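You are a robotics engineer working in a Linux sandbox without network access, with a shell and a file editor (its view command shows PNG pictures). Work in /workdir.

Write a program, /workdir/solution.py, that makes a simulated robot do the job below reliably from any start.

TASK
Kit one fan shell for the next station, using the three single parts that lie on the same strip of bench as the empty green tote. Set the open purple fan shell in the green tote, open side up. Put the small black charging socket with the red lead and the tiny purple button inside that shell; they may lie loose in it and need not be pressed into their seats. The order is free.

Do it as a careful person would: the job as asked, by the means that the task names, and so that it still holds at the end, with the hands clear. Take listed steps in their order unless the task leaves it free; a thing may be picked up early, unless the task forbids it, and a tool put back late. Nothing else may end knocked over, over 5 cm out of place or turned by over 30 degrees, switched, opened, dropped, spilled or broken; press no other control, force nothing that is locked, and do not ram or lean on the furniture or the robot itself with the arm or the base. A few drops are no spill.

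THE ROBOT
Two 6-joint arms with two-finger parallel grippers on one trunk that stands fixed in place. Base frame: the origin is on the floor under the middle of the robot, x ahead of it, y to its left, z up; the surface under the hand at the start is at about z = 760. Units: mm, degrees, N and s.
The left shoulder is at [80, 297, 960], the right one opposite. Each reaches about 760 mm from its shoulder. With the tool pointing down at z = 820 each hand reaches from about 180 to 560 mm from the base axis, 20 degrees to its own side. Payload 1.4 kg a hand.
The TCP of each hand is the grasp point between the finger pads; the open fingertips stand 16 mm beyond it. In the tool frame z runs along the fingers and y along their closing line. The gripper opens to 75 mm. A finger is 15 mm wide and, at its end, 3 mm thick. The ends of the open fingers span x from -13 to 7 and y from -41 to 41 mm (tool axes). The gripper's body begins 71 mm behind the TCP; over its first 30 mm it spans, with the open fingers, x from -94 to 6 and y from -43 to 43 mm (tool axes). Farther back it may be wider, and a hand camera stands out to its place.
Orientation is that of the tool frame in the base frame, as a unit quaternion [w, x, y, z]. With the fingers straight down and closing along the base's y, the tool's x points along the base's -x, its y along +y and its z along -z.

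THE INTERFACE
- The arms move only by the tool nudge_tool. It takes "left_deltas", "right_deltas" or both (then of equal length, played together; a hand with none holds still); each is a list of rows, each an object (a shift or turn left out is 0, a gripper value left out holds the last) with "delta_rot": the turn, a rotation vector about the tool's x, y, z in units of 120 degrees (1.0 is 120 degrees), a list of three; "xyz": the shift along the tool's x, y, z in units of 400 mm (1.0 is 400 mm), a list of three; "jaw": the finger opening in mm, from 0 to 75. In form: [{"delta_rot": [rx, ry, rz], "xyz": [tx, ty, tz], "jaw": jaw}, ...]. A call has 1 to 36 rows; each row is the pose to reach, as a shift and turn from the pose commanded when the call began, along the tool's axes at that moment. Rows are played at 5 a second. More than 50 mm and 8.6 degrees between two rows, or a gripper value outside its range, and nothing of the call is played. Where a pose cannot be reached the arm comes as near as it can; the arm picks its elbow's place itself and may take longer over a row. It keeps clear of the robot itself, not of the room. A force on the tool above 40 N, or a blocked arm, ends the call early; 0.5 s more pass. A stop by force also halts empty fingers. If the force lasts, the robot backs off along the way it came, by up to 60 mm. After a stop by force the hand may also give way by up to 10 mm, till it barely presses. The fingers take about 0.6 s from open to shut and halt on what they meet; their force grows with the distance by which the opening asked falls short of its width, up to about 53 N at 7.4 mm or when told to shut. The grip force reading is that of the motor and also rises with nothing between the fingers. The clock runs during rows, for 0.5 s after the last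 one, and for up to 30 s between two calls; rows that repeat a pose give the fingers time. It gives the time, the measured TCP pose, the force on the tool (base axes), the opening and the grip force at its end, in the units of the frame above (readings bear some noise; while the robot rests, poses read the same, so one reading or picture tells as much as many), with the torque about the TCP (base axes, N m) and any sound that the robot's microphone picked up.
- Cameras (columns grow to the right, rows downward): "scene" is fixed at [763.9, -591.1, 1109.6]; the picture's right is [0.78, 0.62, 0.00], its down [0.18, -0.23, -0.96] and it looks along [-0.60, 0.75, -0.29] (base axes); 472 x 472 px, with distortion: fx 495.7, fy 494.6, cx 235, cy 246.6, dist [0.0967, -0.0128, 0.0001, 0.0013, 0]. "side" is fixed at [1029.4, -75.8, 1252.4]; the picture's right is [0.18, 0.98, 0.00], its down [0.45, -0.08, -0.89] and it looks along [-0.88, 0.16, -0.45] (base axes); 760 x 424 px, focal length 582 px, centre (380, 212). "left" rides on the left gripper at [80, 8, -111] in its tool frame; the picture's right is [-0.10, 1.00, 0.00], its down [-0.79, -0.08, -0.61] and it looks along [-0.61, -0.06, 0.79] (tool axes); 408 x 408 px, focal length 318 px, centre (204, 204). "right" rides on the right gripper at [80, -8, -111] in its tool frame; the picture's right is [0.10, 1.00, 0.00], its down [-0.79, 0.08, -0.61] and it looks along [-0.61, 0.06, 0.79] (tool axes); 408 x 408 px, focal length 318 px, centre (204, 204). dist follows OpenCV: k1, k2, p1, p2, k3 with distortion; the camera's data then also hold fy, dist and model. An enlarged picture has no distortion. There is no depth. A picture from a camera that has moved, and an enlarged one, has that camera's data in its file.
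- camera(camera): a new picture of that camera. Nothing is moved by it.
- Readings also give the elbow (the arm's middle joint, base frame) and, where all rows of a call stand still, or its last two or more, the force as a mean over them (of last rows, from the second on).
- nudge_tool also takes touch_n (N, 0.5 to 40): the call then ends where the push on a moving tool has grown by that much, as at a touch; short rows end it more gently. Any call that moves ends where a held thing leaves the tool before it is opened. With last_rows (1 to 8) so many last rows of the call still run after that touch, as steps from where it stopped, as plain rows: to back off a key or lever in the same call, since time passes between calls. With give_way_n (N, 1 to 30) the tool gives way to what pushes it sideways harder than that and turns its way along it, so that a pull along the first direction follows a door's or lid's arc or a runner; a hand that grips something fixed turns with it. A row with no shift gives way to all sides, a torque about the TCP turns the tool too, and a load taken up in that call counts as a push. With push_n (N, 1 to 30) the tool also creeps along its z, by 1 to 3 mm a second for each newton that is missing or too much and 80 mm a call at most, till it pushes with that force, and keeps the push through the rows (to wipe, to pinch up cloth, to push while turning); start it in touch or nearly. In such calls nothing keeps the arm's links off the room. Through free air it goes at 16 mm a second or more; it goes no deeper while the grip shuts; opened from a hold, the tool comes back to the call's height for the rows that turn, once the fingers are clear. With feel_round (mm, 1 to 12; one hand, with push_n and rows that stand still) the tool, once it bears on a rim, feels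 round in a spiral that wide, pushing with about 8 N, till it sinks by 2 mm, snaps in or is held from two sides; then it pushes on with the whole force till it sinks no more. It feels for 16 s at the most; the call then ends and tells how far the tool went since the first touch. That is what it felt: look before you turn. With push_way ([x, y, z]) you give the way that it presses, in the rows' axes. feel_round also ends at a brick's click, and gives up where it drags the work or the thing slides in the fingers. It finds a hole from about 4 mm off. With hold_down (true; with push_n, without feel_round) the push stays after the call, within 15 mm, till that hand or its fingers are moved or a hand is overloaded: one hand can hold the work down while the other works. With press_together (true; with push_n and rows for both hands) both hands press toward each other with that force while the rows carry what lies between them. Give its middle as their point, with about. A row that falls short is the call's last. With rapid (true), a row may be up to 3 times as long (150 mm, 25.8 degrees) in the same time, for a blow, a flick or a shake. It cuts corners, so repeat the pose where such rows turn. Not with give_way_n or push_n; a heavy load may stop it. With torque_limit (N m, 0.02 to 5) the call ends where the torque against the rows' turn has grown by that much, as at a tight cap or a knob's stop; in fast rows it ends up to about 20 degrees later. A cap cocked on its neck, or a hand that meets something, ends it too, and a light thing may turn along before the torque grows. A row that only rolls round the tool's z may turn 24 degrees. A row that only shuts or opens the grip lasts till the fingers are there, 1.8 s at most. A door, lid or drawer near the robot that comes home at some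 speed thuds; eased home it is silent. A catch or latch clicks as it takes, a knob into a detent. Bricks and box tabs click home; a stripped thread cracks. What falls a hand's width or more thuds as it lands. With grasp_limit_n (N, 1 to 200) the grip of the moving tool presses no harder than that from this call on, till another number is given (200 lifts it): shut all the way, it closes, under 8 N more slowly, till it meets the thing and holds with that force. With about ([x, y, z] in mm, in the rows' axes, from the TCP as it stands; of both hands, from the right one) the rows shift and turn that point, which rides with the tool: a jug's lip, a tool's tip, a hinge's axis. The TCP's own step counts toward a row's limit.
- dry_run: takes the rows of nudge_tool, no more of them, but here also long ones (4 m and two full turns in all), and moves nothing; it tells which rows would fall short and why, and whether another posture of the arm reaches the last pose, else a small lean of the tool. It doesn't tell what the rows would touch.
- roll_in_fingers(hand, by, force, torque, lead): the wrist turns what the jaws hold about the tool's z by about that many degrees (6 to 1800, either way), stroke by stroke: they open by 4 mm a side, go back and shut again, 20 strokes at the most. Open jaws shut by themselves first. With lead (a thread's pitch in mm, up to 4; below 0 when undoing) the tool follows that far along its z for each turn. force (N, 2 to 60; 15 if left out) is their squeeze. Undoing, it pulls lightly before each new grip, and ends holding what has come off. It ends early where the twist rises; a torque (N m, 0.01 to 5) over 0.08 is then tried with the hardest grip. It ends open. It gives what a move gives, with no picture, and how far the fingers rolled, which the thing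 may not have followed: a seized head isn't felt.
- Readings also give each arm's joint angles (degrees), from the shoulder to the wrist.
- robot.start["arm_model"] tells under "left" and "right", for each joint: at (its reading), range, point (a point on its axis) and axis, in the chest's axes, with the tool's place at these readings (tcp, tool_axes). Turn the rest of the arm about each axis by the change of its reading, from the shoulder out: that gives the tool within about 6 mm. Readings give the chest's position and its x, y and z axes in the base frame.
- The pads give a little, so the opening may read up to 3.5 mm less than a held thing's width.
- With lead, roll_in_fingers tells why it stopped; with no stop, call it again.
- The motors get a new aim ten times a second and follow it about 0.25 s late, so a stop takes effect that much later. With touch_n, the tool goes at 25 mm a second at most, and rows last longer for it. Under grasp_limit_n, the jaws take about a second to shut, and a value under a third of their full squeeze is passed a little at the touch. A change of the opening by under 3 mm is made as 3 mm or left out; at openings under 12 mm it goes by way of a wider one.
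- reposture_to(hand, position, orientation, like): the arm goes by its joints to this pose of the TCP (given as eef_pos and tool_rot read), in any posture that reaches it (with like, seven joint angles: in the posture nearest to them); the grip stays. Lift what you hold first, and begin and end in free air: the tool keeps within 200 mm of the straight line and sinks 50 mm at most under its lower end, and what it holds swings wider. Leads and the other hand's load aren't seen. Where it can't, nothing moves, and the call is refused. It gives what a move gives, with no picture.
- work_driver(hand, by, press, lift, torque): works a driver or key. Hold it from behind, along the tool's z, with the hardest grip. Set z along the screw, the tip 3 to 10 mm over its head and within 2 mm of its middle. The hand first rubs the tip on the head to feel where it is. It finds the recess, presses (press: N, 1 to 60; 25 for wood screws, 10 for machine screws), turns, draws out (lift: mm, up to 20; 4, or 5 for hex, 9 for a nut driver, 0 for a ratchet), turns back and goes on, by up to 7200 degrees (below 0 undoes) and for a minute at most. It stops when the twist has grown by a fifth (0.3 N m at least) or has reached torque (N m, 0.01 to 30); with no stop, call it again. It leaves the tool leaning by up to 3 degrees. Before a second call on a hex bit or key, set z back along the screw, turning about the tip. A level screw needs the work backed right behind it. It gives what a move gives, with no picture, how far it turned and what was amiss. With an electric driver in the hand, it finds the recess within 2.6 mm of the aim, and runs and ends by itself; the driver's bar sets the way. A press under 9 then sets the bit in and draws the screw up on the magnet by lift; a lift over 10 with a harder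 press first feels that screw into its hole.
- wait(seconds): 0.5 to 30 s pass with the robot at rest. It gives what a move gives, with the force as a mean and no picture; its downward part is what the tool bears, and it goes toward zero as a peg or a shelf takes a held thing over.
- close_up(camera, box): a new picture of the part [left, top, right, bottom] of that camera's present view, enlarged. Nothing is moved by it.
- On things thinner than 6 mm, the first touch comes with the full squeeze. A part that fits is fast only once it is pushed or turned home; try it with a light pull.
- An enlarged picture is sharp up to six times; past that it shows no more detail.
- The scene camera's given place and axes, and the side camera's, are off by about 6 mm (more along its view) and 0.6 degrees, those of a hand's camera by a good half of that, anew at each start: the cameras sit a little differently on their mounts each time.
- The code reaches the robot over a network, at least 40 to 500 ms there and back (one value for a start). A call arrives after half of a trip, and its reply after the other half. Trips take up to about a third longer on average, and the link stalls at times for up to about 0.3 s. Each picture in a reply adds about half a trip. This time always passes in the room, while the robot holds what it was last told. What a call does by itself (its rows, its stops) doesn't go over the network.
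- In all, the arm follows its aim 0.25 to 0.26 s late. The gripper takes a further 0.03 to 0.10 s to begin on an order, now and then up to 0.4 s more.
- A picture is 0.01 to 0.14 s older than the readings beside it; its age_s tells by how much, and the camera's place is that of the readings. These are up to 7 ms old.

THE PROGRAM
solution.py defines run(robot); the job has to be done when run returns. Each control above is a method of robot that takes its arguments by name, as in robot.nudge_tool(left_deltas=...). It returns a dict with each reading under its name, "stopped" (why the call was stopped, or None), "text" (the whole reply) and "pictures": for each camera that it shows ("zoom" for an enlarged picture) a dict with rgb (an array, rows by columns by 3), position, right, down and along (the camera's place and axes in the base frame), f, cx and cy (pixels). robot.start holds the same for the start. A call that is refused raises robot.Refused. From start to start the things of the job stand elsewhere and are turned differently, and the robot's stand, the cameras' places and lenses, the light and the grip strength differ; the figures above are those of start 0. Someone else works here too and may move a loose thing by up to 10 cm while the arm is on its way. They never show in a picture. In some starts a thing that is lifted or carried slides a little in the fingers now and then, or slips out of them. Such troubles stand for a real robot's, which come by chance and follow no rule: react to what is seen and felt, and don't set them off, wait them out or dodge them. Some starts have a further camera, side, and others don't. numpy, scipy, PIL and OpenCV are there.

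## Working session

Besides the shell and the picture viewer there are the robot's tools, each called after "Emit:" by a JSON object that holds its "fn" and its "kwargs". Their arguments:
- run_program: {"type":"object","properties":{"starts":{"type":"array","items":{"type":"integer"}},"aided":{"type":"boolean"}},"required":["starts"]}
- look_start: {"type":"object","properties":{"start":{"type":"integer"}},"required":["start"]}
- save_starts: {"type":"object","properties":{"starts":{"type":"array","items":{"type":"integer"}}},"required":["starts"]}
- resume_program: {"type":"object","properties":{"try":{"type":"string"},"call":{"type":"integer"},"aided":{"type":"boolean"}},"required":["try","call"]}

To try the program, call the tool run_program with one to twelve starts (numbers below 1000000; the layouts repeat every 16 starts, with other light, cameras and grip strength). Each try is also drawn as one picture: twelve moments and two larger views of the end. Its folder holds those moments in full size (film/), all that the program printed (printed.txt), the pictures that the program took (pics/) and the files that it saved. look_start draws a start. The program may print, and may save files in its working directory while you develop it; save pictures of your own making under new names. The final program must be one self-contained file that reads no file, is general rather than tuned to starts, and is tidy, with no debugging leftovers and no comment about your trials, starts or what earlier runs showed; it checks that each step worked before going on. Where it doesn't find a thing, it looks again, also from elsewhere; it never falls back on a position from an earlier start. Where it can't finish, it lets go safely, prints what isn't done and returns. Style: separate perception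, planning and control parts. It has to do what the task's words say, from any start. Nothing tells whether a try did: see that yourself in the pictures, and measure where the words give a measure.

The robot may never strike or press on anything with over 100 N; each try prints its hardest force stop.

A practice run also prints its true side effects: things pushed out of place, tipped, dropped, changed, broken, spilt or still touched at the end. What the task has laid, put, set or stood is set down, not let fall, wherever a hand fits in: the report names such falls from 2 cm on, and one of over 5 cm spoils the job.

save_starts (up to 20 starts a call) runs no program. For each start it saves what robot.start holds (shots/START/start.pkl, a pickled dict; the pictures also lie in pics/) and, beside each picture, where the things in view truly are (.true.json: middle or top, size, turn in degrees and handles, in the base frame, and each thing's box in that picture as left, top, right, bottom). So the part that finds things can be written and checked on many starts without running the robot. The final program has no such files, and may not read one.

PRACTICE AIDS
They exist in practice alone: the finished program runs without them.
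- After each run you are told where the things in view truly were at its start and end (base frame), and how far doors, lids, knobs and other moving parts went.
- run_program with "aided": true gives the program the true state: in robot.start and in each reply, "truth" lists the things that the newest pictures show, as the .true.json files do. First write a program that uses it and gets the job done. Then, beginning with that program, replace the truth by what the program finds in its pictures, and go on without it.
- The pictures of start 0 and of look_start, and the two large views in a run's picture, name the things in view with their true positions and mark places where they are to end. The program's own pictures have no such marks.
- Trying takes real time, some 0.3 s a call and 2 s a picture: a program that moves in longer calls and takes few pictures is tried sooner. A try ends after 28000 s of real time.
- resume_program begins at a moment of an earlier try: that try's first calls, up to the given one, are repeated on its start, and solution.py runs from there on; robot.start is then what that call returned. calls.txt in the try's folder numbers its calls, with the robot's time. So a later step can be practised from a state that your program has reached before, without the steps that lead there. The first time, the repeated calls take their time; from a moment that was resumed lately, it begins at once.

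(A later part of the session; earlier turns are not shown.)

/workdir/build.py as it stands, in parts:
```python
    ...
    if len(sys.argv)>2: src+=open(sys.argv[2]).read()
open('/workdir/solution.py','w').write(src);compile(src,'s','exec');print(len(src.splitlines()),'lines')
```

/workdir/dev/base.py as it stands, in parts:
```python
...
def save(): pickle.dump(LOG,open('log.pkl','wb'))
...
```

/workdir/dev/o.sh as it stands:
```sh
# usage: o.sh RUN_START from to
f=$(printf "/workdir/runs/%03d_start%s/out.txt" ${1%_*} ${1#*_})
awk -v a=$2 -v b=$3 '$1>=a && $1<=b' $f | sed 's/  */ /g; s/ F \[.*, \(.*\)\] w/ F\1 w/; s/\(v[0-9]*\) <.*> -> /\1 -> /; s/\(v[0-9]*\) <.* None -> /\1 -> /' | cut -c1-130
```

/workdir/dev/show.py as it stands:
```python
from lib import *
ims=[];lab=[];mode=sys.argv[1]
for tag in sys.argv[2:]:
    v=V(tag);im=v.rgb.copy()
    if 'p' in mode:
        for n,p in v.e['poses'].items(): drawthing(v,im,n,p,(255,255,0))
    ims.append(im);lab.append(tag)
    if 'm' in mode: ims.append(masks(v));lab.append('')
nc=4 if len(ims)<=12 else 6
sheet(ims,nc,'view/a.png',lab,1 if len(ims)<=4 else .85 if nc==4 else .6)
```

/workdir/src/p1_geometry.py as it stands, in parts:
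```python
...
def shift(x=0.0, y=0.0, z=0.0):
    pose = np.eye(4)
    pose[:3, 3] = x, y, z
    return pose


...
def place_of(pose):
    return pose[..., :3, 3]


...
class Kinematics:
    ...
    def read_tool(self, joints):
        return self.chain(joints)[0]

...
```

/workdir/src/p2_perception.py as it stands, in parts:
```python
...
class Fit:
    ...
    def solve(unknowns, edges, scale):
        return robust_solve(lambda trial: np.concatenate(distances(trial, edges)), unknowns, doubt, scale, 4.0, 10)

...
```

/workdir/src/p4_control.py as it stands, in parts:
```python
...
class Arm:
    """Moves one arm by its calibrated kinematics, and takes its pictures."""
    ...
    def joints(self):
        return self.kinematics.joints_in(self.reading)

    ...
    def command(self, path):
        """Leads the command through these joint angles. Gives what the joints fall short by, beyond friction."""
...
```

View /workdir/runs/017_start58/film.png

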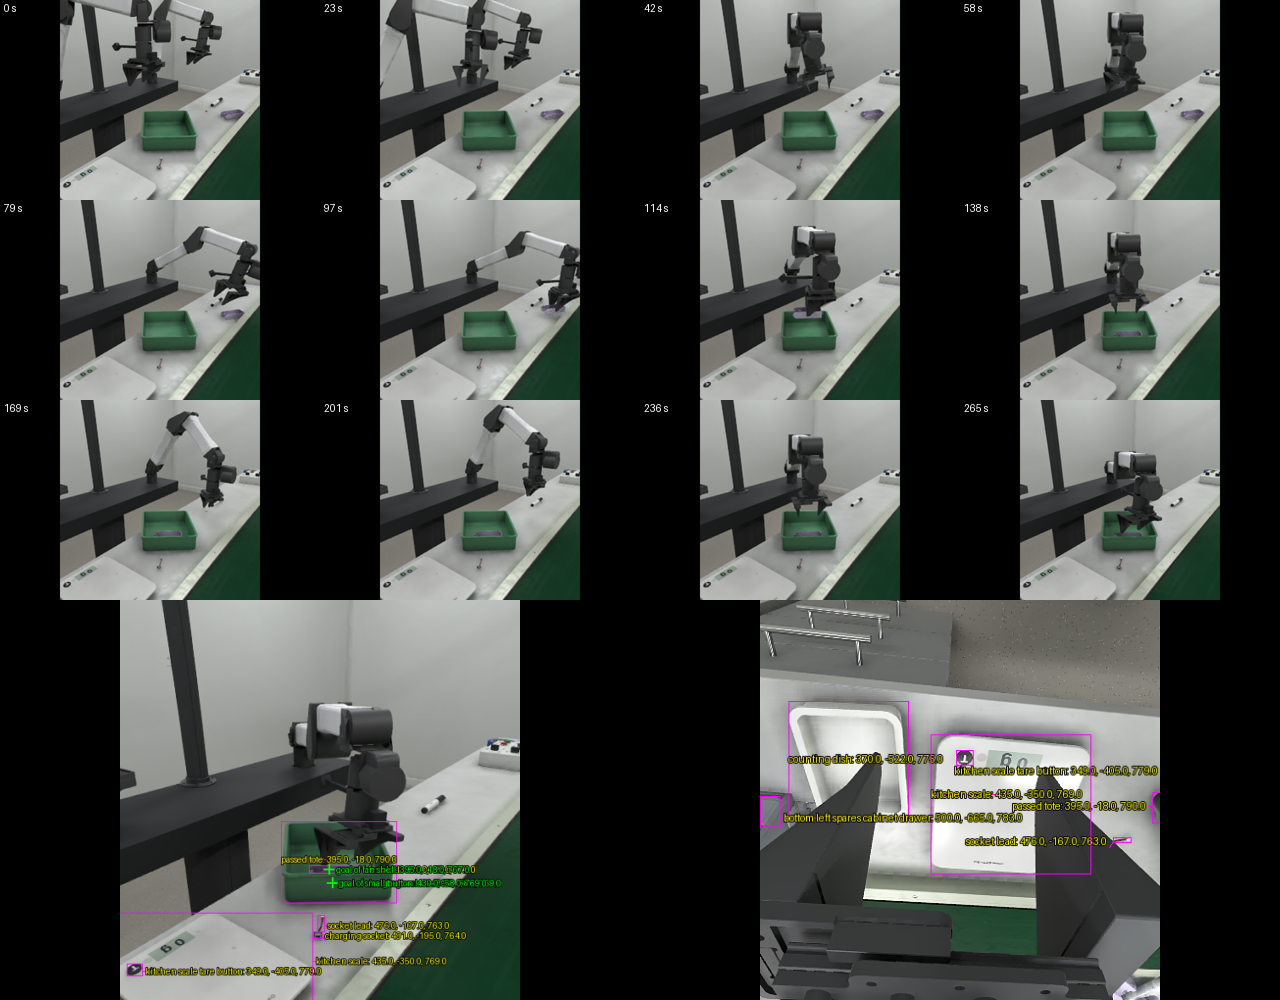

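```bash
cd /workdir && ls runs/017_start58 runs/017_start58/film; cut -c1-200 runs/017_start58/printed.txt | head -8; tail -50 runs/017_start58/calls.txt | cut -c1-250; ls runs/017_start58/pics | tail -20
```

```text
runs/017_start58:
calls.txt
film
film.png
pics
printed.txt
solution.py

runs/017_start58/film:
00_0s.png
01_23s.png
02_42s.png
03_58s.png
04_79s.png
05_97s.png
06_114s.png
07_138s.png
08_169s.png
09_201s.png
10_236s.png
11_265s.png
Setback: stopped in row 8 (left hand): the force on the tool passed its limit at 40 N (the readings are from after the stop); the commanded pose is now the measured one
Setback: stopped in row 4 (left hand): the force on the tool passed its limit at 40 N (the readings are from after the stop); the commanded pose is now the measured one
Setback: stopped in row 4 (left hand): the force on the tool passed its limit at 40 N (the readings are from after the stop); the commanded pose is now the measured one
Setback: stopped in row 4 (left hand): the force on the tool passed its limit at 40 N (the readings are from after the stop); the commanded pose is now the measured one
Setback: stopped in row 4 (left hand): the force on the tool passed its limit at 40 N (the readings are from after the stop); the commanded pose is now the measured one
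Setback: stopped in row 4 (left hand): the force on the tool passed its limit at 40 N (the readings are from after the stop); the commanded pose is now the measured one
Setback: stopped in row 4 (left hand): the force on the tool passed its limit at 40 N (the readings are from after the stop); the commanded pose is now the measured one
Setback: stopped in row 4 (left hand): the force on the tool passed its limit at 40 N (the readings are from after the stop); the commanded pose is now the measured one
105 184.2 s close_up
106 186.0 s nudge_tool
107 187.7 s nudge_tool
108 189.4 s nudge_tool
109 191.0 s nudge_tool
110 192.6 s nudge_tool
111 193.9 s nudge_tool
112 194.3 s close_up
113 196.7 s nudge_tool
114 198.7 s nudge_tool
115 200.6 s nudge_tool
116 204.6 s nudge_tool
117 204.9 s camera
118 205.5 s close_up
119 207.5 s nudge_tool
120 207.8 s close_up
121 209.7 s nudge_tool
122 211.4 s nudge_tool
123 213.0 s nudge_tool
124 214.7 s nudge_tool
125 216.4 s nudge_tool
126 218.2 s nudge_tool
127 219.9 s nudge_tool
128 221.5 s nudge_tool
129 223.2 s nudge_tool
130 224.5 s nudge_tool
131 225.7 s nudge_tool
132 227.6 s nudge_tool
133 229.4 s nudge_tool
134 231.1 s nudge_tool
135 235.5 s nudge_tool
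136 235.8 s camera
137 236.5 s close_up
138 239.2 s nudge_tool
139 241.4 s nudge_tool
140 243.0 s nudge_tool
141 244.6 s nudge_tool
142 246.2 s nudge_tool
143 247.7 s nudge_tool
144 249.3 s nudge_tool
145 250.8 s nudge_tool
146 252.5 s nudge_tool
147 254.1 s nudge_tool
148 255.4 s nudge_tool
149 257.0 s nudge_tool
150 258.5 s nudge_tool
151 259.9 s nudge_tool
152 261.6 s nudge_tool
153 263.1 s nudge_tool
154 264.6 s nudge_tool
113_left.json
113_left.png
114_zoom.json
114_zoom.png
116_zoom.json
116_zoom.png
130_zoom.json
130_zoom.png
138_zoom.json
138_zoom.png
144_left.json
144_left.png
145_zoom.json
145_zoom.png
147_zoom.json
147_zoom.png
166_left.json
166_left.png
167_zoom.json
167_zoom.png
```

```bash
cd /workdir && python -c "
from PIL import Image
ims=[Image.open('runs/017_start58/film/'+n) for n in ('10_236s.png','11_265s.png')]+[Image.open('runs/017_start58/pics/'+n) for n in ('166_left.png','167_zoom.png')]
print([i.size for i in ims])
o=Image.new('RGB',(1200,1100))
o.paste(ims[0].resize((600,600)),(0,0));o.paste(ims[1].resize((600,600)),(600,0));o.paste(ims[2].resize((500,500)),(0,600));o.paste(ims[3].resize((500,500)),(600,600));o.save('view/a.png')
"; cp solution.py /tmp/final_017.py; cat > solution.py <<'E'
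def run(robot):
    for k,v in robot.start.items():
        if k not in('pictures','arm_model','text','truth'): print(k,v)
    for c in ('scene','side','right','left'):
        try: robot.camera(camera=c)
        except Exception as e: print(c,e)
E
```

```text
[(640, 400), (640, 400), (408, 408), (408, 408)]
```

View /workdir/view/a.png

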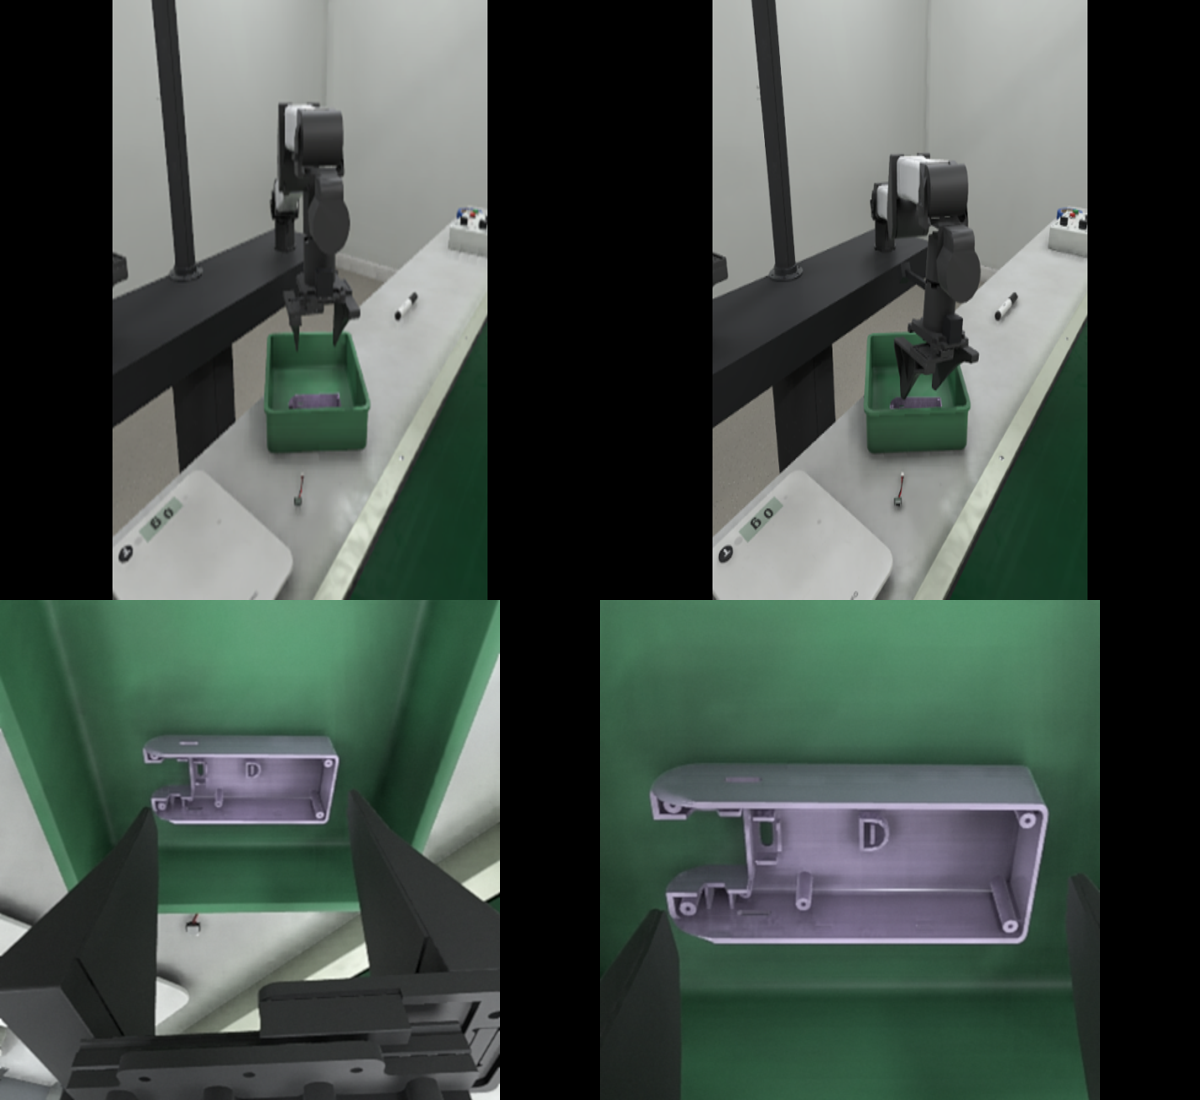

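Emit:
{"fn": "resume_program", "kwargs": {"try": "017_start58", "call": 138, "aided": true}}

```text
start 58: the program ran to its end; ended at 242 s after 4 calls; force stops 1, the hardest at 40 N; side effects: none; picture: runs/018_start58/film.png
truly, at the start (base frame, mm): fan shell middle [544.0, 314.0, 774.0], turned -125.0 degrees; passed tote middle [395.0, -18.0, 790.0], turned -50.0 degrees; charging socket middle [491.0, -195.0, 764.0], turned 130.0 degrees; small button middle [419.0, 303.0, 762.0], turned -129.0 degrees; marker pen middle [415.0, 450.0, 769.0], turned 90.0 degrees; socket lead middle [476.0, -167.0, 763.0], turned to -0.0 degrees (shut 0.0, open 105.0); kitchen scale middle [435.0, -350.0, 769.0], turned -90.0 degrees; kitchen scale tare button middle [349.0, -405.0, 779.0], slid to -0.0 (shut 0.0, open 2.0)
truly, at the end (base frame, mm): fan shell middle [425.0, -53.0, 777.0], turned -141.0 degrees; passed tote middle [395.0, -18.0, 790.0], turned -50.0 degrees; charging socket middle [491.0, -195.0, 764.0], turned 130.0 degrees; small button middle [430.0, -46.0, 768.0], turned -50.0 degrees; socket lead middle [476.0, -167.0, 763.0], turned to -0.0 degrees (shut 0.0, open 105.0); kitchen scale tare button middle [349.0, -405.0, 779.0], slid to -0.0 (shut 0.0, open 2.0); counting dish middle [370.0, -522.0, 775.0], turned 93.0 degrees; kitchen scale middle [435.0, -350.0, 769.0], turned -90.0 degrees; bottom left spares cabinet drawer middle [500.0, -665.0, 783.0], slid to 0.0 (shut 0.0, open 109.0)
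truly, parts that move: socket lead turns from 0 (shut) to 105 (open) degrees: -0 at the start, -0 to -0 on the way, -0 at the end; kitchen scale tare button slides from 0 (shut) to 2 (open) mm: -0 at the start, -0 to -0 on the way, -0 at the end; bottom left spares cabinet drawer slides from 0 (shut) to 109 (open) mm: 0 at the start, 0 to 0 on the way, 0 at the end
stopped stopped in row 8 (left hand): the force on the tool passed its limit at 40 N (the readings are from after the stop); the commanded pose is now the measured one
clock 239.2
left_eef_pos [459.7, -89.9, 878.7]
left_tool_rot [0.085, 0.072, 0.975, -0.19]
left_contact_force [-17.9, 13.9, -4.9]
left_wrist_torque [-0.21, -0.25, 0.08]
left_grip_width 74.9
left_finger_force 0.0
left_joint angles [38.3, 64.6, 0.0, 31.2, 63.5, 77.7, 32.1]
left_elbow [262.9, 139.8, 1072.9]
right_eef_pos [252.5, -418.9, 962.8]
right_tool_rot [0.012, 0.004, 1.0, 0.01]
right_contact_force [0.9, -0.9, 0.9]
right_wrist_torque [-0.03, 0.0, -0.02]
right_grip_width 74.9
right_finger_force 0.1
right_joint angles [-27.7, -2.1, 0.0, 110.4, 71.0, 88.4, -27.4]
right_elbow [68.9, -305.0, 1223.8]
left joints allow a turn about the tool's z of [20.0, -80.0]
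chest position [-0.1, 0.0, 959.9]
chest axes [[1.0, 0.0, 0.0001], [0.0, 1.0, 0.0], [-0.0001, 0.0, 1.0]]
stops so far 1, the hardest at 40 N
stopped in row 8 (left hand) the force on the tool passed its limit at 40 N (the readings are from after the stop); the commanded pose is now the measured one
```

```bash
cd /workdir && cat dev/lib.py | head -60; cat > dev/t22.py <<'E'
import pickle,glob,numpy as np
np.set_printoptions(suppress=True,linewidth=200)
R=[]
for f in sorted(glob.glob('runs/01[2356]_*/log.pkl')):
    st,L=pickle.load(open(f,'rb'))
    for e in L:
        if e['kind']=='glide': R.append((e['q1'][2],np.linalg.norm(e['F']),f.split('/')[1],e['n'],e['caller'],e['q0'][2],e['side']))
print(st['arm_model']['left']['range'])
a=np.array([r[:2] for r in R])
for lo in range(0,130,10):
    m=(a[:,0]>=lo)&(a[:,0]<lo+10)
    if m.any(): print(lo,m.sum(),a[m,1].mean().round(1),a[m,1].max().round(1))
for r in sorted(R)[:30]: print(round(r[0],1),round(r[1],1),r[2:5],round(r[5],1),r[6])
E
python dev/t22.py
```

```text
import sys,glob
sys.path.insert(0,'/workdir/dev')
from util import *
for _f in sorted(glob.glob('/workdir/src/p*.py')): exec(compile(open(_f).read(),_f,'exec'))
def start_view(i,s):
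    S=pickle.load(open(f'/workdir/shots/{i}/start.pkl','rb'));K=Kinematics(S,s);p=S['pictures'][s]
    T={}
    for f in glob.glob(f'/workdir/shots/{i}/pics/*.true.json'):
        import json
        T.update({t['name']:t for t in json.load(open(f))['things']})
    return View(p,K,K.home,75,white_of(p['rgb'])),T
def draw(v,im,shape,pose,col=(255,0,0)):
    for h in v.hulls(shape,pose): poly(im,np.clip(h,-2000,2000),col)
def masks(v):
    im=np.clip(v.balanced,0,255).astype(np.uint8).copy();im[v.green]=(0,200,0);im[v.purple]=(255,0,255);im[v.red]=(255,0,0);im[v.hand]=im[v.hand]//2+np.array([0,0,90],np.uint8);return im

import functools,os,time
@functools.lru_cache(200)
def runlog(r):
    d=glob.glob(f'/workdir/runs/{int(r.split("_")[0]):03d}_start{r.split("_")[1]}')[0]
    return (d,)+pickle.load(open(d+'/log.pkl','rb'))
@functools.lru_cache(200)
def entries(r):
    es=[e for e in runlog(r)[2] if e['kind']=='view' and e['n']>0]
    if int(r.split('_')[0])<=8:
        for a,b in zip(es,es[1:]):
            if b['pic']['f']>330 and not any(x[0]=='follow' for x in b['stack']): b['stack']=a['stack'] if any(x[0]=='measure' for x in a['stack']) else [('follow',SHELL)]
    return es
def mkview(r,e):
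    if isinstance(e,int): e=[x for x in entries(r) if x['n']==e][0]
    d,st,_=runlog(r);K=Kinematics(st,e['side']);K.joint_error,K.base_error,K.camera_error=e['err']
    f=sorted((x for x in glob.glob(f"{d}/pics/*.png") if '/000_' not in x),key=lambda x:int(x.split('/')[-1].split('_')[0]))[[x['n'] for x in entries(r)].index(e['n'])]
    v=View(dict(e['pic'],rgb=cv2.imread(f)[:,:,::-1].copy()),K,e['joints'],e['jaw'],e['white']);v.e=e;v.zoom='zoom' in f;v.tag=f"{r}:{e['n']}";return v
def V(tag): r,n=tag.split(':');return mkview(r,int(n))
def allruns(*ns): return [f"{n}_{d.split('start')[-1]}" for n in ns for d in sorted(glob.glob(f'/workdir/runs/{int(n):03d}_start*')) if os.path.exists(d+'/log.pkl')]
TN={TOTE:'passed tote',SHELL:SHELL,BUTTON:'small button',SOCKET:SOCKET}
def true_pose(e,name):
    t=e['truth'].get(TN[name])
    return None if t is None or t[1] is None else flat_pose(*t[0][:2],t[0][2]-{TOTE:30,SHELL:14,BUTTON:2.5,SOCKET:4}[name],t[1])
def drawthing(v,im,name,pose,col):
    if name==SOCKET:
        poly(im,v.project(carry(pose,[(6,6,4),(6,-6,4),(-6,-6,4),(-6,6,4)])),col);poly(im,v.project(carry(pose,PATTERNS[SOCKET].strokes[2][2])),col,False)
    else: draw(v,im,SHAPES[name],pose,col)
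def subject(e):
    st=dict((a,b) for a,b in reversed(e['stack']) if a in('follow','measure','search','calibrate','inspect'))
    for k in('calibrate','follow','search','measure'):
        if k in st: return k,st[k]
    return ('inspect',SHELL) if 'inspect' in st else ('hover',None)
def select(runs,name,kinds=('follow','measure')):
    for r in runs:
        for e in entries(r):
            k,n=subject(e)
            if k in kinds and n==name: yield r,e
def iszoom(e): return e['pic']['f']>330 or abs(e['pic']['cx']-204)>1
if os.path.exists('/workdir/view/a.png'): os.remove('/workdir/view/a.png')
[[-148.0, 173.0], [-88.0, 118.0], [0.0, 0.0], [2.0, 175.0], [-88.0, 88.0], [2.0, 178.0], [-118.0, 118.0]]
10 14 4.6 8.3
20 43 7.7 16.3
30 165 6.9 18.8
40 408 6.0 16.3
50 429 5.0 13.5
60 531 4.5 12.3
70 443 4.0 10.3
80 552 3.4 10.1
90 412 3.2 8.0
100 349 3.3 7.9
110 308 3.4 9.8
120 117 3.7 11.3
13.1 5.3 ('012_start5', 122, 'move') 17.3 left
14.2 3.3 ('012_start5', 57, 'move') 37.0 left
17.3 5.1 ('012_start5', 121, 'move') 32.7 left
17.5 0.9 ('016_start53', 63, 'move') 19.4 left
17.6 5.5 ('012_start5', 95, 'move') 82.9 left
17.9 3.5 ('012_start5', 58, 'move') 14.2 left
18.6 1.6 ('016_start53', 144, 'move') 18.6 left
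18.7 6.6 ('015_start37', 86, 'move') 76.9 left
18.7 7.8 ('012_start5', 130, 'move') 20.6 left
18.8 5.9 ('016_start53', 142, 'move') 31.2 left
19.1 3.8 ('012_start5', 59, 'move') 17.9 left
19.2 8.3 ('012_start5', 96, 'move') 17.6 left
19.4 3.6 ('016_start53', 62, 'move') 35.8 left
19.9 3.6 ('016_start45', 40, 'move') 29.1 left
20.6 8.1 ('012_start5', 129, 'move') 44.2 left
22.2 2.3 ('016_start53', 64, 'move') 17.5 left
22.6 8.1 ('016_start53', 17, 'move') 41.5 left
23.0 5.9 ('016_start45', 42, 'move') 29.0 left
23.4 3.6 ('013_start20', 40, 'move') 39.9 left
23.7 9.6 ('012_start5', 131, 'move') 18.7 left
24.6 11.6 ('012_start5', 97, 'move') 19.2 left
24.7 6.9 ('016_start53', 18, 'move') 22.6 left
24.7 6.2 ('012_start5', 60, 'move') 19.1 left
25.4 2.1 ('015_start36', 46, 'move') 40.3 left
25.4 5.7 ('016_start44', 96, 'move') 40.2 left
25.7 16.3 ('016_start50', 59, 'move') 50.8 left
25.8 7.1 ('016_start53', 25, 'move') 39.2 left
26.1 10.9 ('016_start53', 127, 'move') 82.1 left
26.1 7.4 ('016_start45', 59, 'move') 37.7 left
26.7 1.7 ('016_start46', 106, 'move') 27.4 left
```

```bash
cd /workdir && cat > dev/x3.py <<'E'

def run(robot):
    robot.start['arm_model']=_MODEL
    robot.start['pictures']=robot.camera(camera='left')['pictures']
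    a=Arm(robot,'left')
    def rep(tag):
        r=a.reading;print(tag,'|',(r['stopped'] or '')[:18],r['left_eef_pos'],r['left_contact_force'],r['left_wrist_torque'],a.joints.round(0))
    a.reading=robot.wait(seconds=1);rep('wait')
    q0=a.joints.copy()
    qin=a.kinematics.solve(shift(-60,60,0)@a.kinematics.read_tool(q0))[0]
    qout=a.kinematics.solve(shift(5,-5,0)@a.kinematics.read_tool(q0))[0]
    print(qin.round(0),qout.round(0))
    def go(q,n,tag):
        a.slack=np.zeros(6) if a.reading['stopped'] else a.slack
        try: a.command(list(np.linspace(a.joints,q,n+1)[1:]))
        except Setback: pass
        rep(f'{tag} {n}')
    for n in (30,15,8,4):
        go(qin,n,'in')
        if a.reading['stopped']:
            t=a.kinematics.read_tool(qin)
            try: a.reading=robot.reposture_to(hand='left',position=place_of(t).tolist(),orientation=np.roll(Rotation.from_matrix(t[:3,:3]).as_quat(),1).tolist());a.slack=np.zeros(6);rep('reposture')
            except robot.Refused as e: print(e)
        go(qout,n,'out')
E
python - <<'E'
import pickle,glob
st=pickle.load(open('/workdir/shots/10/start.pkl','rb'))
src='\n\n'.join(open(f).read() for f in sorted(glob.glob('/workdir/src/p*.py')))
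open('/workdir/solution.py','w').write(src+'\n_MODEL='+repr(st['arm_model'])+'\n'+open('/workdir/dev/x3.py').read())
print(st['arm_model']['left'])
E
python -c "
from PIL import Image
import glob
fs=sorted(glob.glob('/workdir/runs/018_start58/pics/*.png'));print(fs)
ims=[Image.open(f) for f in fs[-4:]]
o=Image.new('RGB',(sum(i.width for i in ims),max(i.height for i in ims)));x=0
for i in ims: o.paste(i,(x,0));x+=i.width
o.save('/workdir/view/a.png')"
```

```text
{'at': [-48.32, 3.91, 0.0, 104.14, 71.4, 90.49, -48.51], 'range': [[-148.0, 173.0], [-88.0, 118.0], [0.0, 0.0], [2.0, 175.0], [-88.0, 88.0], [2.0, 178.0], [-118.0, 118.0]], 'point': [[60.0, 300.0, -40.9], [73.3, 314.9, 0.0], [73.3, 314.9, 0.0], [85.3, 328.4, 263.4], [252.6, 516.2, 244.5], [279.3, 546.3, 170.9], [253.0, 517.2, 135.3]], 'axis': [[0.0, 0.0, -1.0], [-0.7468, 0.665, 0.0], [0.0, 0.0, 0.0], [-0.7468, 0.665, 0.0], [-0.7468, 0.665, 0.0], [0.665, 0.7468, 0.0097], [0.0, -0.013, 0.9999]], 'slides': [False, False, False, False, False, False, False], 'tcp': [209.0, 519.1, 4.3], 'tool_axes': [[-1.0, 0.0032, 0.0001], [0.0032, 0.9999, 0.013], [0.0, 0.013, -0.9999]]}
['/workdir/runs/018_start58/pics/170_scene.png', '/workdir/runs/018_start58/pics/171_side.png', '/workdir/runs/018_start58/pics/172_right.png', '/workdir/runs/018_start58/pics/173_left.png']
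```

View /workdir/view/a.png

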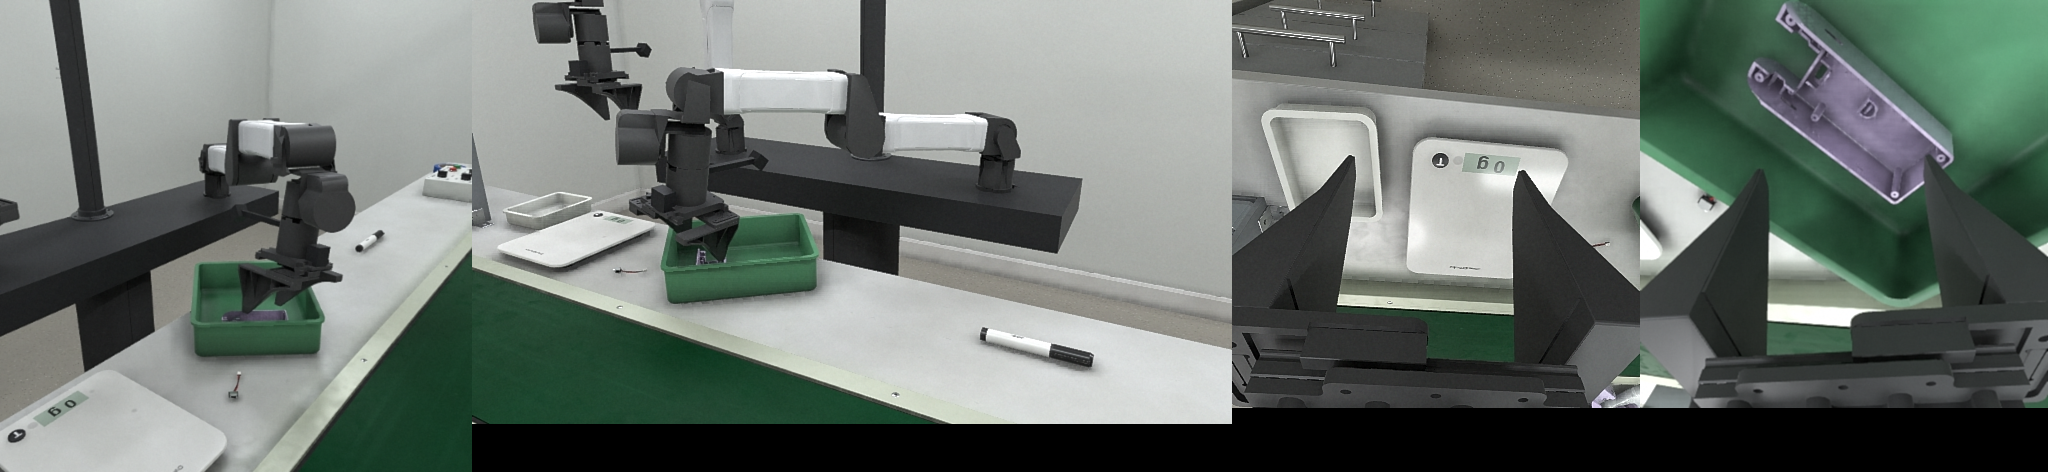

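Emit:
{"fn": "resume_program", "kwargs": {"try": "017_start58", "call": 138, "aided": true}}

```text
start 58: the program ran to its end; ended at 272 s after 10 calls; force stops 2, the hardest at 40 N; side effects: shell is still touched; done tote is still touched; picture: runs/019_start58/film.png
truly, at the start (base frame, mm): fan shell middle [544.0, 314.0, 774.0], turned -125.0 degrees; passed tote middle [395.0, -18.0, 790.0], turned -50.0 degrees; charging socket middle [491.0, -195.0, 764.0], turned 130.0 degrees; small button middle [419.0, 303.0, 762.0], turned -129.0 degrees; marker pen middle [415.0, 450.0, 769.0], turned 90.0 degrees; socket lead middle [476.0, -167.0, 763.0], turned to -0.0 degrees (shut 0.0, open 105.0); kitchen scale middle [435.0, -350.0, 769.0], turned -90.0 degrees; kitchen scale tare button middle [349.0, -405.0, 779.0], slid to -0.0 (shut 0.0, open 2.0)
truly, at the end (base frame, mm): fan shell middle [430.0, -57.0, 777.0], turned -147.0 degrees; passed tote middle [395.0, -18.0, 790.0], turned -50.0 degrees; charging socket middle [491.0, -195.0, 764.0], turned 130.0 degrees; small button middle [434.0, -50.0, 768.0], turned -56.0 degrees; socket lead middle [476.0, -167.0, 763.0], turned to -0.0 degrees (shut 0.0, open 105.0); kitchen scale tare button middle [349.0, -405.0, 779.0], slid to -0.0 (shut 0.0, open 2.0); counting dish middle [370.0, -522.0, 775.0], turned 93.0 degrees; kitchen scale middle [435.0, -350.0, 769.0], turned -90.0 degrees; bottom left spares cabinet drawer middle [500.0, -665.0, 783.0], slid to 0.0 (shut 0.0, open 109.0)
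truly, parts that move: socket lead turns from 0 (shut) to 105 (open) degrees: -0 at the start, -0 to -0 on the way, -0 at the end; kitchen scale tare button slides from 0 (shut) to 2 (open) mm: -0 at the start, -0 to -0 on the way, -0 at the end; bottom left spares cabinet drawer slides from 0 (shut) to 109 (open) mm: 0 at the start, 0 to 0 on the way, 0 at the end
wait |  [449.9, -81.6, 847.6] [0.9, -1.1, -4.3] [-0.03, 0.04, -0.02] [38. 67. 33. 64. 78. 32.]
[37. 40. 82. 42. 77. 31.] [38. 74. 19. 71. 78. 32.]
in 30 |  [393.5, -27.8, 858.0] [8.5, -7.0, -0.8] [0.06, 0.05, 0.05] [37. 39. 81. 41. 78. 31.]
out 30 | stopped in row 30  [443.9, -72.5, 826.0] [0.3, 0.5, -5.9] [0.03, 0.1, -0.03] [38. 69. 34. 65. 77. 32.]
in 15 |  [401.4, -33.2, 865.5] [6.0, -4.8, -1.1] [0.04, 0.05, 0.04] [37. 38. 83. 38. 78. 31.]
out 15 |  [459.3, -85.4, 867.1] [-10.0, 8.4, 0.3] [-0.07, -0.04, -0.02] [38. 67. 29. 65. 78. 32.]
in 8 |  [382.5, -21.9, 837.6] [7.9, -7.0, -1.7] [0.04, 0.07, 0.02] [38. 43. 80. 44. 78. 31.]
out 8 |  [464.1, -85.9, 862.5] [-4.5, 4.0, -0.6] [-0.01, -0.09, -0.04] [38. 69. 27. 65. 78. 32.]
in 4 |  [384.3, -19.2, 836.1] [6.2, -6.5, -0.7] [0.07, 0.03, 0.05] [37. 43. 81. 44. 78. 31.]
out 4 |  [460.2, -87.4, 862.5] [-5.8, 5.6, 0.7] [-0.05, -0.04, -0.05] [38. 72. 20. 70. 78. 32.]
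```

View /workdir/runs/019_start58/film.png

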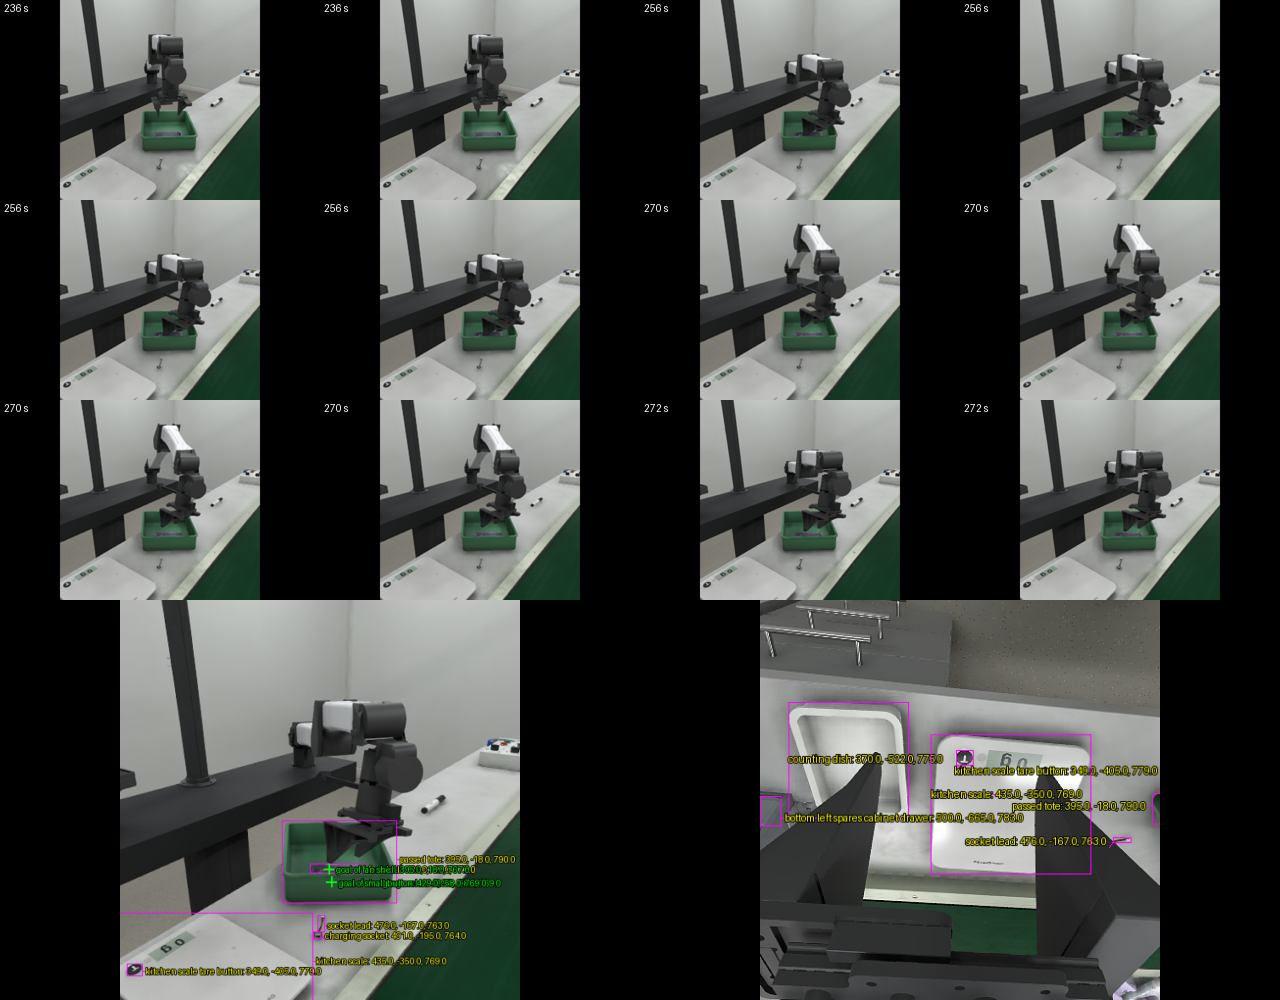

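```bash
cd /workdir && cat > dev/t22.py <<'E'
import pickle,glob,numpy as np
np.set_printoptions(suppress=True,linewidth=200)
out=[]
for f in sorted(glob.glob('runs/01[23456]_*/log.pkl')):
    st,L=pickle.load(open(f,'rb'))
    for side in ('left','right'):
        v=[np.linalg.norm(e['F'][:2])*np.sin(np.radians(e['q1'][2]-13.7)/2) for e in L if e['kind']=='glide' and e['side']==side and e['caller']=='move' and 45<e['q1'][2]<100]
        if len(v)>5: out.append(round(max(v),1))
print(sorted(out)); print('start 58:',11*np.sin(np.radians(81-13.7)/2), 40*np.sin(np.radians(31-13.7)/2))
E
python dev/t22.py | sed 's/np.float64//g'; cat dev/t8.py; python dev/show.py p 16_54:138 16_54:140 16_54:30; bash dev/o.sh 16_54 200 225 | cut -c1-200 | head -40
```

```text
[(2.7), (2.8), (2.8), (2.8), (2.9), (2.9), (3.0), (3.1), (3.1), (3.2), (3.2), (3.2), (3.3), (3.3), (3.3), (3.4), (3.4), (3.4), (3.4), (3.5), (3.5), (3.5), (3.7), (3.8), (3.8), (3.9), (3.9), (3.9), (3.9), (3.9), (3.9), (3.9), (4.0), (4.0), (4.0), (4.0), (4.0), (4.0), (4.0), (4.1), (4.1), (4.1), (4.2), (4.2), (4.3), (4.3), (4.3), (4.3), (4.3), (4.3), (4.3), (4.4), (4.4), (4.4), (4.4), (4.5), (4.5), (4.5), (4.5), (4.5), (4.5), (4.6), (4.6), (4.6), (4.6), (4.6), (4.6), (4.6), (4.7), (4.7), (4.7), (4.7), (4.7), (4.8), (4.8), (4.8), (4.8), (4.8), (4.8), (4.8), (4.9), (5.0), (5.2), (5.2), (5.2), (5.2), (5.3), (5.4), (5.4), (5.4), (5.5), (5.6), (5.6), (5.7), (5.9)]
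start 58: 6.095300192720513 6.015925564513084
from lib import *
import time,json
def layout(i):
    T={}
    for f in glob.glob(f'/workdir/shots/{i}/pics/*.true.json')+glob.glob(f'/workdir/shots/{i+16}/pics/*.true.json'):
        T.update({t['name']:t for t in json.load(open(f))['things'] if t['centre'][0]<720 and 'size' in t})
    S=pickle.load(open(f'/workdir/shots/{i}/start.pkl','rb'))
    P={n:flat_pose(*T[k]['centre'][:2],760,T[k]['yaw']) for n,k in TN.items() if k in T}
    return Kinematics(S,'left'),Kinematics(S,'right'),P
def rect(p,s): return carry(p,combinations(np.linspace(-s[0]/2,s[0]/2,24),np.linspace(-s[1]/2,s[1]/2,24),[0]))[:,:2]
def gap(a,b): return np.linalg.norm(a[:,None]-b[None],axis=2).min()
def foot(n,p): return rect(p@shift(18,-4) if n==SOCKET else p,{TOTE:TOTE_SIZE,SHELL:SHELL_SIZE,BUTTON:(11,9),SOCKET:(50,16)}[n])
def plan(Ks,P,names=(SHELL,BUTTON,SOCKET)):
    tote=P[TOTE];ob=[(tote,TOTE_WALLS)];out=[];cont=[];sh=None
    for n in names:
        pl,pc=places_in_tote(tote,Ks) if n==SHELL else places_in_shell(n,P[n],cont);H=tote if n==SHELL else sh
        for K in sorted(Ks,key=lambda K:np.linalg.norm(K.points[0]-place_of(P[n]))):
            g,c=ranked_grips(K,n,P[n],ob,[]);gr=choose_grip(K,n,g,c,H@pl,pc,ob)
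            if gr is not None: break
        else: return out+[f'NO GRIP {n} {place_of(P[n]).round()} {yaw_of(P[n]):.0f} tote {place_of(tote).round()} gap {gap(foot(n,P[n]),foot(TOTE,tote)):.0f} grips {len(g)}']
        k,tl,co=choose_set_down(K,n,gr,H@pl,pc,ob)
        out+=[n[:2],round(c[(g==gr).all(1)][0]),round(co)]
        if n==SHELL: sh=tote@pl[k];ob=ob+[(sh,SHELL_WALLS)]
        else: cont.append(pl[k])
    return out
if __name__=='__main__':
  rng=np.random.default_rng(int(sys.argv[1]));bad=0
  for it in range(int(sys.argv[2])):
    i=it%16;L,R,P=layout(i);sx=P[SOCKET][0,3];n=[SHELL,TOTE,SOCKET,SHELL,BUTTON][it%5]
    while 1:
        a=rng.uniform(0,6.28);d=rng.uniform(40,100);p=slid(P[n],d*np.cos(a),d*np.sin(a),rng.uniform(-30,30));f=foot(n,p)
        if f[:,0].max()<sx+100 and f[:,0].min()>sx-260 and all(gap(f,foot(o,P[o]))>18 for o in P if o!=n): break
    P[n]=p;r=plan([L,R],P)
    if any('NO' in str(x) for x in r) or max(x for x in r if isinstance(x,int))>30: print(i,'moved',n,*r,flush=True)
 201.2 TRUE charging socket ([492.0, -194.0, 798.0], 134.0, 105)
 201.2 g 134 r [ 494.9 -195.3 796.4] miss [-0.4 -1.2 -1.1] F-2.4 w 11.3
 202.8 TRUE charging socket ([493.0, -193.0, 848.0], 134.0, 105)
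 202.8 g 135 r [ 494.5 -196.5 846. ] miss [ 0.5 -0.1 -0.4] F-2.3 w 11.3
 207.6 TRUE charging socket ([337.0, -14.0, 848.0], 5.0, 102)
 207.6 g 136 r [327.2 -14.3 846. ] miss [-0.5 -2.4 1.9] F0.4 w 11.3
 207.6 track_tote v137 -> <[372.6, 33.4, 760.0] y13 t0>
 207.6 track v138 fan shell <[357.8, -7.5, 763.0] y13 t0> <[372.6, 33.4, 760.0] y13 t0> -> <[356.3, -5.0, 763.0] y13 t0>
 209.5 TRUE charging socket ([333.0, -11.0, 806.0], 5.0, 102)
 209.5 g 139 r [325.7 -11.8 805.1] miss [-2.5 -1.6 1.5] F1.1 w 11.3
 209.5 find_shell v140 -> Fit(<[337.8, -9.5, 763.0] y14 t0> m0.48 o0.00 s0.64)
 209.5 track v140 fan shell <[356.3, -5.0, 763.0] y13 t0> <[372.6, 33.4, 760.0] y13 t0> -> None
 209.5 !! SETBACK 140 the fan shell isn't where it was
 210.8 jaw 141 0 -> 11.3 19.6
 210.8 >> measure fan shell
 212.6 TRUE charging socket ([331.0, -12.0, 841.0], 8.0, 104)
 212.6 g 142 r [322.9 -13.6 846. ] miss [-2.5 -1.6 -4. ] F-1.5 w 11.3
 214.8 TRUE charging socket ([357.0, -8.0, 869.0], 49.0, 101)
 214.8 g 143 r [347.4 -13.8 865.9] miss [0. 0.5 3.6] F-0.9 w 11.3
 214.8 track_tote v144 -> <[372.6, 33.4, 760.0] y13 t0>
 214.8 find_shell v144 -> Fit(<[357.6, -5.5, 763.0] y13 t0> m0.63 o0.00 s0.88)
 214.8 find_shell v145 -> Fit(<[357.4, -5.3, 763.0] y14 t0> m0.66 o0.00 s0.88)
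 214.8 >> put charging socket [1.5, 0.0, 0.0, -5.0, 0.0]
 217.5 TRUE charging socket ([334.0, -8.0, 846.0], 6.0, 102)
 217.5 g 146 r [326.9 -12.3 846. ] miss [-0.9 -0. 0.1] F-0.9 w 11.3
 217.5 TRUE charging socket ([335.0, -8.0, 846.0], 6.0, 102)
 217.5 track_tote v147 -> <[372.6, 33.4, 760.0] y13 t0>
 217.5 track v148 fan shell <[357.4, -5.3, 763.0] y14 t0> <[372.6, 33.4, 760.0] y13 t0> -> <[358.4, -6.3, 763.0] y14 t0>
 219.4 TRUE charging socket ([336.0, -10.0, 806.0], 6.0, 102)
 219.4 g 149 r [327.9 -13.3 805.1] miss [ 1.1 -0.5 0.8] F1.2 w 11.3
 219.4 find_shell v150 -> Fit(<[348.2, -9.1, 763.0] y-166 t0> m0.49 o0.00 s0.60)
 219.4 track v150 fan shell <[358.4, -6.3, 763.0] y14 t0> <[372.6, 33.4, 760.0] y13 t0> -> <[348.2, -9.1, 763.0] y14 t0>
 221.1 TRUE charging socket ([329.0, -14.0, 798.0], 5.0, 102)
 221.1 g 151 r [317.7 -16.1 799.1] miss [ 1.8 -0.4 -0.5] F-0.2 w 11.3
 222.5 TRUE charging socket ([326.0, -15.0, 798.0], 5.0, 102)
 222.5 g 152 r [317.7 -16.1 799.1] miss [-1.3 -0.6 -0.4] F-1.1 w 11.3
 223.9 TRUE fan shell ([361.0, -4.0, 777.0], 13.0, 0)
 223.9 TRUE charging socket ([324.0, -14.0, 777.0], 5.0, 102)
 223.9 TRUE small button ([352.0, -8.0, 768.0], 102.0, 0)
 223.9 g 153 r [317.7 -16.1 777.1] miss [-2.9 -0.4 -0.1] F1.6 w 11.3
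```

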